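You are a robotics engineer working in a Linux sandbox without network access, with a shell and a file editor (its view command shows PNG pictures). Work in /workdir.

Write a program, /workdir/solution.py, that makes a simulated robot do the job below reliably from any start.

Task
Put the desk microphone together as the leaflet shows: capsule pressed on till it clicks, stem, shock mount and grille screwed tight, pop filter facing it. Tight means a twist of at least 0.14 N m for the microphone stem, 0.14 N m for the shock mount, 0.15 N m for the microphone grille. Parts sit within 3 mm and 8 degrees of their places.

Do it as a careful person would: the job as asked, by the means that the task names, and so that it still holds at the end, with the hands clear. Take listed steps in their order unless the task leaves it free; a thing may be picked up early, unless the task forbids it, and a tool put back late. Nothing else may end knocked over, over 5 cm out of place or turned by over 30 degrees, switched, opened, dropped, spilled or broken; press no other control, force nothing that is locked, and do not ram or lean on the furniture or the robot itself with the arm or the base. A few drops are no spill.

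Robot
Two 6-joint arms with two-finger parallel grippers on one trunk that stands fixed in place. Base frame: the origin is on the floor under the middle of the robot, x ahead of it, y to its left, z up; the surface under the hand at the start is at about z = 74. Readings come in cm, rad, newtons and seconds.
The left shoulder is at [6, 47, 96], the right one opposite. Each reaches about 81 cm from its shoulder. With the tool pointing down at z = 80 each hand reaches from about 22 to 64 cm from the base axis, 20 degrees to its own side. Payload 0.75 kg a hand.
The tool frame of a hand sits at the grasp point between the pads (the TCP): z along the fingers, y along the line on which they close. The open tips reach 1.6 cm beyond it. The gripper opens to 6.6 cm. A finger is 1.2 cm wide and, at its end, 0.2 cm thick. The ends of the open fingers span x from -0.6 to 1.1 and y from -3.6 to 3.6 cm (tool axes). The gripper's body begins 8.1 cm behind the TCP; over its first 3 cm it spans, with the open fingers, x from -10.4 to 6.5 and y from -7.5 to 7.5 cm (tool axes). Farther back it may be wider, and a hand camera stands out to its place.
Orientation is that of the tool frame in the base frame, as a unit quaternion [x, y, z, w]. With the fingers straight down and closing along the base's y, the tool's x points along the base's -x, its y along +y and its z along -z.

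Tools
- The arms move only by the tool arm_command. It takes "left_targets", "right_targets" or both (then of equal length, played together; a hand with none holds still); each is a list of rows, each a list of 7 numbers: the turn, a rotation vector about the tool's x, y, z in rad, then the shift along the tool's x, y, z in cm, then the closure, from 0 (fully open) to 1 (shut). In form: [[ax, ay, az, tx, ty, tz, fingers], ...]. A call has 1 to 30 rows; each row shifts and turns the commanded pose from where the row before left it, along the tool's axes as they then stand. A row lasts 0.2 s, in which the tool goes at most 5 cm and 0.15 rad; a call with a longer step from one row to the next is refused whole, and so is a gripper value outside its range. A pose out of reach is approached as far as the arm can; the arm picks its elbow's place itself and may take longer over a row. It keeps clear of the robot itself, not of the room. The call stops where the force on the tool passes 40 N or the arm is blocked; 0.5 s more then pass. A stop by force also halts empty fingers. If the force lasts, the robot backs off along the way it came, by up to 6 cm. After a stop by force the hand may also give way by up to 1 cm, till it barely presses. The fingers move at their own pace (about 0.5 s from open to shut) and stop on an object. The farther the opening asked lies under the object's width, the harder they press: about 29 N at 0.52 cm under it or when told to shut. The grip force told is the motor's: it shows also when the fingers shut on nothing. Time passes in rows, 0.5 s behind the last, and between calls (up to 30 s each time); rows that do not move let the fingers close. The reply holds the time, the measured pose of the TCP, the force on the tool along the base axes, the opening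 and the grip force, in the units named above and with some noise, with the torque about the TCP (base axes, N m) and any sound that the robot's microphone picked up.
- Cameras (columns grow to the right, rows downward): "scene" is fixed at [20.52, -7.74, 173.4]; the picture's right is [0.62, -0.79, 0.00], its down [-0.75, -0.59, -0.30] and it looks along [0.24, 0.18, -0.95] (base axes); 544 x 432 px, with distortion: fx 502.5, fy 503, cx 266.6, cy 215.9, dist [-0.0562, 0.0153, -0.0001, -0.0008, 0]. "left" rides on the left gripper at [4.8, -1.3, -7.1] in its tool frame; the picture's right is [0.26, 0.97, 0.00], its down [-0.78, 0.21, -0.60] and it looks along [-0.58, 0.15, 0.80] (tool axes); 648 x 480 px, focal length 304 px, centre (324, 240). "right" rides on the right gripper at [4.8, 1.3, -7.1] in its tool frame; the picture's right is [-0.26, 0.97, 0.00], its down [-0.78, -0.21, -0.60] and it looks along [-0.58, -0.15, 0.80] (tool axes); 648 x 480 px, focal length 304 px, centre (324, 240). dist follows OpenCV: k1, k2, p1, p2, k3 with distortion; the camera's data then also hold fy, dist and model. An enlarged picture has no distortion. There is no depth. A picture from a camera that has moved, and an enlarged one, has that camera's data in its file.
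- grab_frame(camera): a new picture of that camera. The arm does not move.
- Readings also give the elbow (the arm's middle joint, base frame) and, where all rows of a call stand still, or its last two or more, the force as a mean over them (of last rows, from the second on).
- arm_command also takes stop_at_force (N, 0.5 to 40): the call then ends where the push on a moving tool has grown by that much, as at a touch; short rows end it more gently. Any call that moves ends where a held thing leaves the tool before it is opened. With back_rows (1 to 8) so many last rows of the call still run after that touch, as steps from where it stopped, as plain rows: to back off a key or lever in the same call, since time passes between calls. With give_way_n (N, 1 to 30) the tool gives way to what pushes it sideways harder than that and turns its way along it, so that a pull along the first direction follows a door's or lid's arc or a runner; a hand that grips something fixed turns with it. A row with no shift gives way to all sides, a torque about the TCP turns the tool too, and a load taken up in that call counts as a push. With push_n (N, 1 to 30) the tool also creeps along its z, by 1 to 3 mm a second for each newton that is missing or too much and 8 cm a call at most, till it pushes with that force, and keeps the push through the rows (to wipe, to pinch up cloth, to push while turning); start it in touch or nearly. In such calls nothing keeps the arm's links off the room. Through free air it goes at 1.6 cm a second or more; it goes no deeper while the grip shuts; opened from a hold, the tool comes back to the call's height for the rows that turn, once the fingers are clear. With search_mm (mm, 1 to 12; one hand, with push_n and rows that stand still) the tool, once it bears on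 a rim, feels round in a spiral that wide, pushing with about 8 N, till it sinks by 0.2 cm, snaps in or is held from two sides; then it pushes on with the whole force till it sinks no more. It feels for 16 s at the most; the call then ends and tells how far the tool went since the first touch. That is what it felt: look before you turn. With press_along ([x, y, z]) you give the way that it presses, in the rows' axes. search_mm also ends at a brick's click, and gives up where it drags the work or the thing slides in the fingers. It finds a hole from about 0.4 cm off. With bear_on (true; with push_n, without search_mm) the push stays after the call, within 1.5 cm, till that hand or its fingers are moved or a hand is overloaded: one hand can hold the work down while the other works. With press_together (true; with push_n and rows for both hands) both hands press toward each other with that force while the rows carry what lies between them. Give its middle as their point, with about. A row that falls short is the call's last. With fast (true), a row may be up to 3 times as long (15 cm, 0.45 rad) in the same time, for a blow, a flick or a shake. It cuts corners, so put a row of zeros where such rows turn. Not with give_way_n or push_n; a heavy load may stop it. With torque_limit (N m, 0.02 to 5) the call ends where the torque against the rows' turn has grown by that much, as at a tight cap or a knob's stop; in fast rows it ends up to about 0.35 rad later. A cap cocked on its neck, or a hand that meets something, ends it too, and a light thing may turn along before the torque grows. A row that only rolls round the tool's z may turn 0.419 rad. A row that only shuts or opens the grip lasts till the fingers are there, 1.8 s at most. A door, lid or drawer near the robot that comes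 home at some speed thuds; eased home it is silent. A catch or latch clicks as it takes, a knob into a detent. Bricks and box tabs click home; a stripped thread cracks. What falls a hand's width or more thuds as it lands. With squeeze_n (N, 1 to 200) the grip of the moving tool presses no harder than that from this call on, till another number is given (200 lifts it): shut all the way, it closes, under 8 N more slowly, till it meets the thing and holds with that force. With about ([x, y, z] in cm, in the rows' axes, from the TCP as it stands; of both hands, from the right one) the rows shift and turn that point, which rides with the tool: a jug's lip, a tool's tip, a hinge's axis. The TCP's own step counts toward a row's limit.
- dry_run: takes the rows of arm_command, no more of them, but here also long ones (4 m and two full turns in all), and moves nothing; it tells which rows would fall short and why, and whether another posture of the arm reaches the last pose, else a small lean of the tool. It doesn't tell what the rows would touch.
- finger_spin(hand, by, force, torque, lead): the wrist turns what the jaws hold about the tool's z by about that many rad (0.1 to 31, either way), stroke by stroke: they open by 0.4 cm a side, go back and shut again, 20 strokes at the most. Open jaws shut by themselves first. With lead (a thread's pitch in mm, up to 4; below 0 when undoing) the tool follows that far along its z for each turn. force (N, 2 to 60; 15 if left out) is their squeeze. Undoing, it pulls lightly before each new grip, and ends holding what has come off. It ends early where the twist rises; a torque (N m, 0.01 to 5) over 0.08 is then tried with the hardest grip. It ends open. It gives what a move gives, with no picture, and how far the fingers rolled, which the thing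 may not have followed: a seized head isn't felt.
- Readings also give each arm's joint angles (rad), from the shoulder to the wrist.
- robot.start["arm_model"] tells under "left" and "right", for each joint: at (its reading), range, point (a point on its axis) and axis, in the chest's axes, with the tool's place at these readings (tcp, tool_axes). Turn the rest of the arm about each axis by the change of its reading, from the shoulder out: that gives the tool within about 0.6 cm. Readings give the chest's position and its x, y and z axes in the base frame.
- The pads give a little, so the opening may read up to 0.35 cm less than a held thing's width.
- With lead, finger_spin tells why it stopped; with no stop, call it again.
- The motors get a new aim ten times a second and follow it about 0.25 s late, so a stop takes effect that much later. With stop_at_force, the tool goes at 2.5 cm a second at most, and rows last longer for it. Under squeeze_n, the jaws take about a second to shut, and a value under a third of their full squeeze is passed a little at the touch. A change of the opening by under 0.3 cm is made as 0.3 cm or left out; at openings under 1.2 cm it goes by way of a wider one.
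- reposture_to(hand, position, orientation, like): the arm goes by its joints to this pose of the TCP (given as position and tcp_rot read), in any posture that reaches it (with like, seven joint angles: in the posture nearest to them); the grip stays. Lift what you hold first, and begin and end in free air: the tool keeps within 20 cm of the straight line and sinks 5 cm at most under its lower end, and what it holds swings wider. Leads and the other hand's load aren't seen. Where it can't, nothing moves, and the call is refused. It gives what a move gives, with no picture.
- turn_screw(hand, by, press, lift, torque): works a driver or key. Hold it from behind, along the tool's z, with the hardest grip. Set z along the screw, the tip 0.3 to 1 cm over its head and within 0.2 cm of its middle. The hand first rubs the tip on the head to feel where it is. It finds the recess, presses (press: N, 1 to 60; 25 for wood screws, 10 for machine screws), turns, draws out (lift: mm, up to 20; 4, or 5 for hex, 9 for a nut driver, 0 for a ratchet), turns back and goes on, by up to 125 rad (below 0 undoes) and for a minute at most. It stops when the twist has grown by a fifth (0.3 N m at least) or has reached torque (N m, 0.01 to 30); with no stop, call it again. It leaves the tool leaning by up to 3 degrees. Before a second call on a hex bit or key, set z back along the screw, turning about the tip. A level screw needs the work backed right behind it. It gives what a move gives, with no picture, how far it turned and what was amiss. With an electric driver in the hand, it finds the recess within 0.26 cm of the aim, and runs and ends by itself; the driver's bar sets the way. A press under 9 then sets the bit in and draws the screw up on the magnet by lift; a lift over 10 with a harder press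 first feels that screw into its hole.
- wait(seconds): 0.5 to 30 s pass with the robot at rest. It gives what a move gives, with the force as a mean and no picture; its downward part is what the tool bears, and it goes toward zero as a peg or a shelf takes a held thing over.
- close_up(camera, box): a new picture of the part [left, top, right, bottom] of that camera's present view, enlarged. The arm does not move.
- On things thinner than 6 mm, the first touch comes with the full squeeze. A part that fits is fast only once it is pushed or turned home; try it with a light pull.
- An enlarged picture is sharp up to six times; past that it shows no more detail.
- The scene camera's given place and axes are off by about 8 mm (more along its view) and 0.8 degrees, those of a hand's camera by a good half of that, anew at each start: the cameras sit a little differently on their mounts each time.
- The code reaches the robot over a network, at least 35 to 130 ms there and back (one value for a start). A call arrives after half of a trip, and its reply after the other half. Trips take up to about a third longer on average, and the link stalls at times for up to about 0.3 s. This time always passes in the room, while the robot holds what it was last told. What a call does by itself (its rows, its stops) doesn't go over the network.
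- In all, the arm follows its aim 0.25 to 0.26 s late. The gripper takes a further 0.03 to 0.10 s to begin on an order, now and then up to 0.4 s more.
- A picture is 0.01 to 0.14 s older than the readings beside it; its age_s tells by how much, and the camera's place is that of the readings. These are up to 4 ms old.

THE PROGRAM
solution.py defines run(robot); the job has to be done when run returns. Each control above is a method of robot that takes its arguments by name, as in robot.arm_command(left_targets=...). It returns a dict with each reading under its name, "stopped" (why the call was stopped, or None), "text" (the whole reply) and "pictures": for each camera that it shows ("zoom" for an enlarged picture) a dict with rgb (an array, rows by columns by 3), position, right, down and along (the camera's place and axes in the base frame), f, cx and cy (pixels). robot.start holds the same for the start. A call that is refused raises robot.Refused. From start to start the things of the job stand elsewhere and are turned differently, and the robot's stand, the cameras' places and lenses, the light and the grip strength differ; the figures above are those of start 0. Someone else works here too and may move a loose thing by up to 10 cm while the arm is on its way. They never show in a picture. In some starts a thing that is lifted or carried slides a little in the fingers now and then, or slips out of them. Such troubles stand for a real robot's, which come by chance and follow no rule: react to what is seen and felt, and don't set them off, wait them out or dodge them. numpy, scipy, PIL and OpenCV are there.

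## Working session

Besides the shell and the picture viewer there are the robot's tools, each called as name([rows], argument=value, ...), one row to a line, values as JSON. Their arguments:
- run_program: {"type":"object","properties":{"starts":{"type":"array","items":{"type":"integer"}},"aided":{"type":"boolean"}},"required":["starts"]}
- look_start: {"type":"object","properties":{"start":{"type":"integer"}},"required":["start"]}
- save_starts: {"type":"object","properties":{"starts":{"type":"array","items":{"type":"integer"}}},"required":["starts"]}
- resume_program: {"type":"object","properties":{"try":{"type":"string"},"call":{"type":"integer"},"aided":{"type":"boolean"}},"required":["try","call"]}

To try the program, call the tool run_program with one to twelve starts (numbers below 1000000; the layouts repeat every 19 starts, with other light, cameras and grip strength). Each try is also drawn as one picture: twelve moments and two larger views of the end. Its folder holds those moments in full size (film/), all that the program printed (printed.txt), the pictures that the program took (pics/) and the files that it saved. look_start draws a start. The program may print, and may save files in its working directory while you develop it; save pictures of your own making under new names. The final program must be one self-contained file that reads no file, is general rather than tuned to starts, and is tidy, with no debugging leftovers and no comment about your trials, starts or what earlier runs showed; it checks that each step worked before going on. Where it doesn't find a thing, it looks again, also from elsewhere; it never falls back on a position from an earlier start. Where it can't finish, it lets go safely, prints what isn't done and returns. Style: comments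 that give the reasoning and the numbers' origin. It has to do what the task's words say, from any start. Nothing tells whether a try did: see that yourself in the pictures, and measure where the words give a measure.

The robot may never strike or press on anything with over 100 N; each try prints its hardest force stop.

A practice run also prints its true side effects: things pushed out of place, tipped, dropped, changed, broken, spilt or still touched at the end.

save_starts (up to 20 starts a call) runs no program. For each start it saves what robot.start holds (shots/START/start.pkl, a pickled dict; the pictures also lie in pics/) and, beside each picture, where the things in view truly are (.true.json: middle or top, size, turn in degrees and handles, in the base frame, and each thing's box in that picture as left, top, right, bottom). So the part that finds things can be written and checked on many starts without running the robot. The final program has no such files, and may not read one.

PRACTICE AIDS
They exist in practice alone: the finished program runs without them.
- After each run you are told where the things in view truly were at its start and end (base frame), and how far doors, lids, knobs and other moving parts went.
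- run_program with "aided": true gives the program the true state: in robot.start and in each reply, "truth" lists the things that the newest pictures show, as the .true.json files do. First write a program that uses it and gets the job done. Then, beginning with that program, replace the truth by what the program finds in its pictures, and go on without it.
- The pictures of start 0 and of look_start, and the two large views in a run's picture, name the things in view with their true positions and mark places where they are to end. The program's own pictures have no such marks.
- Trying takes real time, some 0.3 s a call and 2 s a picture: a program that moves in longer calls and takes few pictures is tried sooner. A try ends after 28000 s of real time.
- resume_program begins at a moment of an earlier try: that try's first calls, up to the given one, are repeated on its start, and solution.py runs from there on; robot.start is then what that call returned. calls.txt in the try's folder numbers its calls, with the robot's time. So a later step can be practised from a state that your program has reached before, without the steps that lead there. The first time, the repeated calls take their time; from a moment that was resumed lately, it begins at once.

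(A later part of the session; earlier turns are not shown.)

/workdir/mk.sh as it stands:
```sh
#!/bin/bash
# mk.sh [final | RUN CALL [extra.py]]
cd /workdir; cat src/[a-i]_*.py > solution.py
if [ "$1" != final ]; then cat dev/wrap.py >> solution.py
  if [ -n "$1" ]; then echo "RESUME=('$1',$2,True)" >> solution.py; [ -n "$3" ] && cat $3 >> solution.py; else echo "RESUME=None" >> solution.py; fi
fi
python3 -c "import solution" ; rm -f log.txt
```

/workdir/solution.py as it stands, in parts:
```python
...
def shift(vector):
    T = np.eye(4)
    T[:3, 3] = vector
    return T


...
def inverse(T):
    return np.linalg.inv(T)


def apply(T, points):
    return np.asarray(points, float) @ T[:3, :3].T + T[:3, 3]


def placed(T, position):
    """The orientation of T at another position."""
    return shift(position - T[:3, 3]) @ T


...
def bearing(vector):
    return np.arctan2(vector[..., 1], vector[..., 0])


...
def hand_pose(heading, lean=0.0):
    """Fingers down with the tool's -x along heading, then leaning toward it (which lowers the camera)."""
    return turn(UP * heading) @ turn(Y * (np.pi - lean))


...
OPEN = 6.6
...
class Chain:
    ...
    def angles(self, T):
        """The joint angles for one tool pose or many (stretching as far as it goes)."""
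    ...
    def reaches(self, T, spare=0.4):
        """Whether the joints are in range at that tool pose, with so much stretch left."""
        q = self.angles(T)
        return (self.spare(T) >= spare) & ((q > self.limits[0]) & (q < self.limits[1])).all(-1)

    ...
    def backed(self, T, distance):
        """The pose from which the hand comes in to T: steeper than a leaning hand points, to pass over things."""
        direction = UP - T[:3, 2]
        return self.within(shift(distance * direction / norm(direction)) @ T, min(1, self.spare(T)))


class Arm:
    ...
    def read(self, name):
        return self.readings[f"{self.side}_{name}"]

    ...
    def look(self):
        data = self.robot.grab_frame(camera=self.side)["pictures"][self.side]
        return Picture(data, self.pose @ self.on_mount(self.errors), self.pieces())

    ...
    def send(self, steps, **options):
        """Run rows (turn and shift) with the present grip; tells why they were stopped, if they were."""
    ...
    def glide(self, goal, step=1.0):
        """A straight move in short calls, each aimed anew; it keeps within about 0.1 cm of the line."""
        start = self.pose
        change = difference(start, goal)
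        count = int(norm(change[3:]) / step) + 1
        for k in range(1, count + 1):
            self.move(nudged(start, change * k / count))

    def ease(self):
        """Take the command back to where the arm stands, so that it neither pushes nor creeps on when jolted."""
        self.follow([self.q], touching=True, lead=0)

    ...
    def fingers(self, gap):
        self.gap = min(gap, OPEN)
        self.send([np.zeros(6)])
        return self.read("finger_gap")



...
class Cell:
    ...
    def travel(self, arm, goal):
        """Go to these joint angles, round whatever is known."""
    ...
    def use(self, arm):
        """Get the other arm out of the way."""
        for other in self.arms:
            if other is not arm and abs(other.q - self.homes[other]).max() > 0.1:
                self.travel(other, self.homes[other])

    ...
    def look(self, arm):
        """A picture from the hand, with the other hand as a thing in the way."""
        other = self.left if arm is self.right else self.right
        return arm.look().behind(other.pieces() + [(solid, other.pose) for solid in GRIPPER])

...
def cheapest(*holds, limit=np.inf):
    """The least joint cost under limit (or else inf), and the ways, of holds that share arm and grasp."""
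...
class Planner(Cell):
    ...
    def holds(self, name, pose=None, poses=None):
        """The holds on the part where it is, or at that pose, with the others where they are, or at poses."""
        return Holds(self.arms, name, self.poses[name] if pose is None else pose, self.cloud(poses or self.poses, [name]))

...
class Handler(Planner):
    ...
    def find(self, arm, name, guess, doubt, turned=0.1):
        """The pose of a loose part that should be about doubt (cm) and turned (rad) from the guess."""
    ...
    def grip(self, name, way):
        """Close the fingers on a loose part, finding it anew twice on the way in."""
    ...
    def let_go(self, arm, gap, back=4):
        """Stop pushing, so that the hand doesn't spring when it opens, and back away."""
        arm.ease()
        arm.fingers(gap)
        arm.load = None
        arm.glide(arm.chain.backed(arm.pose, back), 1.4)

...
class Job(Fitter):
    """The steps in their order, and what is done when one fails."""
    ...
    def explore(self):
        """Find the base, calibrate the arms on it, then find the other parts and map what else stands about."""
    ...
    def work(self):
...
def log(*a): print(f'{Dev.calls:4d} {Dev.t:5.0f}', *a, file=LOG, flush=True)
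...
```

```bash
cd /workdir; cat > tmp/x.py <<'E'
checkpoint=lambda *a:None
def _work(j):
    arm=j.right; j.use(arm); arm.fingers(2.6)
    for side in (1,-1):
        def tool(x,z):
            F=j.poses['filter']; c=apply(F,[3.97,0,6]); out=bearing(F[:,0])
            # side 1: the rim comes from the tool's +x
            return placed(hand_pose(out+(0 if side==1 else np.pi)),c)@shift([-x,0,-z])
        if not arm.chain.reaches(tool(0,0)): log('PADX unreachable'); continue
        j.travel(arm,arm.chain.angles(arm.chain.backed(tool(0,0),8))); j.find(arm,'filter',j.poses['filter'],.5)
        for z in (1.3,0,-1.3):
            lo,hi=0,1.8
            for k in range(5):
                x=side*(lo+hi)/2
                arm.glide(tool(x,z)); arm.glide(tool(x,z)); arm.ease()
                try: j.find(arm,'filter',j.poses['filter'],.15,.02)
                except Trouble: pass
                loc=apply(inverse(arm.pose),apply(j.poses['filter'],[3.97,0,6]))
                arm.gap=0; arm.send([np.zeros(6)],squeeze_n=5); g=arm.read('finger_gap'); log('PADX',side,loc,'gap',g)
                arm.gap=2.6; arm.send([np.zeros(6)],squeeze_n=200)
                if g>.3: lo=abs(x)
                else: hi=abs(x)
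        j.let_go(arm,2.6,9)
    _,way=cheapest(j.holds('foam')); arm=way.arm
    j.close_on=lambda *a:None
    j.grip('foam',way)
    for g in (5.6,5.3,5.0,4.7,4.4,4.1):
        arm.fingers(g); a=arm.read('finger_gap'),arm.read('gripper_force'),arm.readings['stopped'] is not None
        arm.send([np.zeros(6)]*3); log('FOAM',g,a,arm.read('finger_gap'),arm.read('gripper_force')); j.look(arm)
    arm.fingers(OPEN); j.look(arm)
Job.work=_work
def _p(j): j.explore(); j.work()
Job.persist=_p
E
./mk.sh; cat tmp/x.py >> solution.py
```

```text
(no output)
```

run_program(starts=[1,0], aided=true)

```text
start 1: the program ran to its end; ended at 454 s after 322 calls; force stops 0; side effects: none; picture: runs/056_start1/film.png
truly, at the start (base frame, cm): microphone base middle [43.3, -2.9, 75.6], turned 86.0 degrees; microphone body middle [62.6, -7.8, 78.6], turned 104.0 degrees; foam windshield middle [41.4, -15.4, 76.8], turned -94.0 degrees; pop filter post middle [52.8, -16.1, 81.0], turned -76.0 degrees; pop filter middle [54.8, -24.3, 80.2], turned -76.0 degrees; microphone stem middle [48.9, 17.6, 75.2], turned 83.0 degrees; shock mount middle [67.9, 20.7, 76.2], turned -75.0 degrees; microphone capsule middle [54.7, -4.5, 74.9], turned -64.0 degrees; microphone grille middle [41.7, 11.9, 76.2], turned -143.0 degrees; peg board middle [54.0, -20.9, 75.2], turned -76.0 degrees; red sign letter middle [47.5, 26.0, 77.6], turned -98.0 degrees
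truly, at the end (base frame, cm): microphone base middle [43.3, -2.9, 75.6], turned 86.0 degrees; microphone body middle [62.6, -7.8, 78.6], turned 104.0 degrees; foam windshield middle [41.5, -15.3, 76.8], turned -93.0 degrees; pop filter post middle [52.8, -16.0, 81.0], turned -75.0 degrees; pop filter middle [54.9, -24.2, 80.2], turned -67.0 degrees; microphone stem middle [48.9, 17.6, 75.2], turned 83.0 degrees; shock mount middle [67.9, 20.7, 76.2], turned -75.0 degrees; microphone capsule middle [54.7, -4.5, 74.9], turned -64.0 degrees; microphone grille middle [41.7, 11.9, 76.2], turned -143.0 degrees; peg board middle [54.0, -20.9, 75.2], turned -75.0 degrees; purple sign letter middle [47.5, 45.0, 77.6], turned -102.0 degrees; orange sign letter middle [48.0, 54.5, 77.6], turned 80.0 degrees; pink sign letter middle [48.0, 35.5, 77.6], turned -75.0 degrees; microphone leaflet middle [78.4, -13.7, 87.3], turned -95.0 degrees; red sign letter middle [47.5, 26.0, 77.6], turned -98.0 degrees; sign rail middle [58.0, 45.0, 75.5], turned -90.0 degrees

start 0: the program ran to its end; ended at 424 s after 322 calls; force stops 0; side effects: none; picture: runs/056_start0/film.png
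truly, at the start (base frame, cm): microphone base middle [60.4, 10.2, 75.6], turned -82.0 degrees; microphone body middle [46.9, 16.9, 78.6], turned 103.0 degrees; foam windshield middle [41.1, -3.4, 76.8], turned -8.0 degrees; pop filter post middle [50.5, -8.5, 81.0], turned -59.0 degrees; pop filter middle [54.9, -15.7, 80.2], turned -59.0 degrees; microphone stem middle [42.7, 6.9, 75.2], turned -72.0 degrees; shock mount middle [29.6, 16.3, 76.2], turned -41.0 degrees; microphone capsule middle [48.3, 22.2, 74.9], turned 168.0 degrees; microphone grille middle [59.7, 28.1, 76.2], turned -130.0 degrees; red sign letter middle [42.5, 36.0, 77.6], turned -98.0 degrees; pink sign letter middle [43.0, 45.5, 77.6], turned -75.0 degrees; purple sign letter middle [42.5, 55.0, 77.6], turned -102.0 degrees; green sign letter middle [63.5, 40.0, 77.6], turned 105.0 degrees; sign rail middle [53.0, 55.0, 75.5], turned -90.0 degrees; peg board middle [53.1, -12.7, 75.2], turned -59.0 degrees; grey sign letter middle [63.0, 50.0, 77.6], turned -85.0 degrees
truly, at the end (base frame, cm): microphone base middle [60.4, 10.2, 75.6], turned -82.0 degrees; microphone body middle [46.9, 16.9, 78.6], turned 103.0 degrees; foam windshield middle [41.3, -3.2, 76.8], turned -10.0 degrees; pop filter post middle [50.0, -8.3, 81.0], turned -62.0 degrees; pop filter middle [54.0, -15.7, 80.2], turned -56.0 degrees; microphone stem middle [42.7, 6.9, 75.2], turned -72.0 degrees; shock mount middle [29.6, 16.3, 76.2], turned -41.0 degrees; microphone capsule middle [48.3, 22.2, 74.9], turned 168.0 degrees; microphone grille middle [59.7, 28.1, 76.2], turned -130.0 degrees; peg board middle [52.4, -12.7, 75.2], turned -62.0 degrees; pink sign letter middle [43.0, 45.5, 77.6], turned -75.0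 degrees; red sign letter middle [42.5, 36.0, 77.6], turned -98.0 degrees; purple sign letter middle [42.5, 55.0, 77.6], turned -102.0 degrees; orange sign letter middle [43.0, 64.5, 77.6], turned 80.0 degrees; microphone leaflet middle [80.4, 3.0, 87.3], turned -90.0 degrees; sign rail middle [53.0, 55.0, 75.5], turned -90.0 degrees
```

```bash
cd /workdir; for d in runs/056*; do grep -a "PADX\|FOAM\|calib\|Error\|trouble" $d/log.txt | cut -c12-120 | sed 's/PADX//; s/  */ /g' | paste - - ; done
```

```text
calibrated 20 rms 0.44 [-0.8 -0. 0.2 4.2 -1.5 -0. ] [-1. -0.2 -0.2 3.6 -1.5 -0.6] [0.79 0.58 0. ]	 1 [1. 0.18 0.98] gap 0.74
 1 [ 1.43 -0.18 0.98] gap 0.0	 1 [1.08 0.14 0.85] gap 0.77
 1 [1.19 0.05 0.89] gap 0.57	 1 [ 1.19 -0.09 1.38] gap 0.0
 1 [ 0.86 -0.02 -0.14] gap 0.74	 1 [ 1.44 -0.01 0.24] gap 0.0
 1 [ 1.15 -0.13 0.3 ] gap 0.6	 1 [ 1.29 0.42 -0.56] gap 0.39
 1 [ 1.26 -0.4 -0.58] gap 0.37	 1 [ 1. 0.39 -1.21] gap 0.48
 1 [ 1.41 -0.48 -1.31] gap 0.28	 1 [ 1.31 0.64 -1.82] gap 0.32
 1 [ 1.17 -0.67 -1.36] gap 0.35	 1 [ 1.26 0.27 -1.37] gap 0.37
!! trouble: the filter is not where it was expected	 -1 [-0.82 0.05 1.09] gap 0.0
 -1 [-0.47 -0.11 1.27] gap 0.0	 -1 [-0.18 -0.02 1.39] gap 0.6
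 -1 [-0.22 -0.14 1.76] gap 0.0	 -1 [-0.32 -0.32 1.25] gap 0.0
!! trouble: the filter is not where it was expected	 -1 [-0.96 0.14 0.04] gap 0.0
 -1 [-0.52 -0.19 -0.3 ] gap 0.0	 -1 [-0.25 -0.12 -0.58] gap 0.51
 -1 [-0.32 0.01 -0.14] gap 0.52	 -1 [-0.35 -0.08 0.12] gap 0.34
!! trouble: the filter is not where it was expected	 -1 [-0.99 0.01 -1.34] gap 0.0
 -1 [-0.52 -0.32 -1.42] gap 0.3	!! trouble: the filter is not where it was expected
 -1 [-0.24 0.05 -1.15] gap 0.39	 -1 [-0.32 0.16 -1. ] gap 0.39
 -1 [-0.32 -0.13 -1.25] gap 0.34	FOAM 5.6 (5.6, 0.1, False) 5.6 0.0
FOAM 5.3 (5.33, 0.4, True) 5.31 0.5	FOAM 5.0 (4.79, 2.6, True) 4.94 0.6
FOAM 4.7 (4.8, 1.4, True) 4.64 1.4	FOAM 4.4 (4.4, 1.2, True) 4.46 2.9
FOAM 4.1 (4.24, 8.6, True) 4.09 2.2	
calibrated 20 rms 0.57 [ 2. -0.4 0.2 -4.1 1.7 -4.1] [ 1.4 0.1 0.1 -3.6 -0.9 0.8] [-0. 0. 0.]	 1 [0.95 0.13 1.09] gap 0.78
 1 [ 1.29 -0.06 1.27] gap 0.0	 1 [1.22 0.08 1.18] gap 0.0
 1 [1.02 0.04 1.24] gap 0.73	 1 [ 1.12 -0.06 1.25] gap 0.0
 1 [ 0.91 0.11 -0.06] gap 0.67	 1 [ 1.24 0.04 -0.17] gap 0.42
 1 [ 1.6 -0. 0.25] gap 0.0	 1 [ 1.57 -0.11 -0. ] gap 0.0
 1 [1.45 0.09 0.02] gap 0.0	 1 [ 0.83 0.07 -1.51] gap 0.46
 1 [ 1.3 0.1 -1.38] gap 0.25	 1 [ 1.1 -0.1 -1.25] gap 0.38
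 1 [ 1.13 0.04 -1.3 ] gap 0.27	 1 [ 1.19 -0.12 -1.25] gap 0.29
 -1 [-0.92 -0.15 1.16] gap 0.0	 -1 [-0.53 -0.1 1.29] gap 0.0
 -1 [-0.33 -0.14 1.17] gap 0.0	 -1 [-0.14 0.06 1.36] gap 0.63
 -1 [-0.21 0.06 1.29] gap 0.59	 -1 [-0.9 -0.17 -0.06] gap 0.0
 -1 [-0.33 0.2 0.09] gap 0.48	 -1 [-0.78 -0.2 0.11] gap 0.0
 -1 [-0.47 0.39 0. ] gap 0.4	 -1 [-0.59 -0.31 -0.12] gap 0.25
 -1 [-0.81 0.13 -1.39] gap 0.19	 -1 [-0.48 -0.17 -1.32] gap 0.32
 -1 [-0.71 0.19 -1.24] gap 0.23	 -1 [-0.72 -0.09 -1.28] gap 0.25
 -1 [-0.52 0.27 -1.15] gap 0.34	FOAM 5.6 (5.61, 0.1, False) 5.61 0.0
FOAM 5.3 (5.21, 1.6, True) 5.21 0.6	FOAM 5.0 (4.75, 2.4, True) 4.91 0.7
FOAM 4.7 (4.45, 2.9, True) 4.62 1.5	FOAM 4.4 (3.8, 11.8, True) 4.43 1.9
FOAM 4.1 (3.89, 4.8, True) 4.14 9.0	
```

```bash
cd /workdir; python3 - <<'E'
import glob,os,cv2,numpy as np
fs=sorted(glob.glob('runs/056_start0/pics/*.png'),key=lambda f:int(os.path.basename(f).split('_')[0]))
fs=[f for f in fs if 'scene' not in f][-7:]
ims=[cv2.imread(f)[60:400,150:520] for f in fs[:6]]
cv2.imwrite('tmp/m.png',cv2.resize(np.vstack([np.hstack(ims[:3]),np.hstack(ims[3:])]),None,fx=.8,fy=.8))
E
grep -a "foam" runs/054_start1/log.txt | tail -5 | cut -c1-100; ls runs/054_start1/film | head -20
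```

```text
1684  2462 !! trouble: the foam is nowhere to be seen
1713  2516    sight foam q0.28 d [-0.1 -0.   0. ] [0.01 0.03 0.01] err [-0.63 -1.55 -2.27] tilt 30 p
1742  2614 !! trouble: the foam is nowhere to be seen
1771  2671    sight foam q0.24 d [-0.1 -0.1 -0. ] [-0.04  0.03 -0.  ] err [-0.72 -1.62 -2.24] tilt 3
1800  2770 !! trouble: the foam is nowhere to be seen
00_0s.png
01_100s.png
02_184s.png
03_360s.png
04_671s.png
05_898s.png
06_1208s.png
07_1431s.png
08_1955s.png
09_2471s.png
10_2627s.png
11_2794s.png
```

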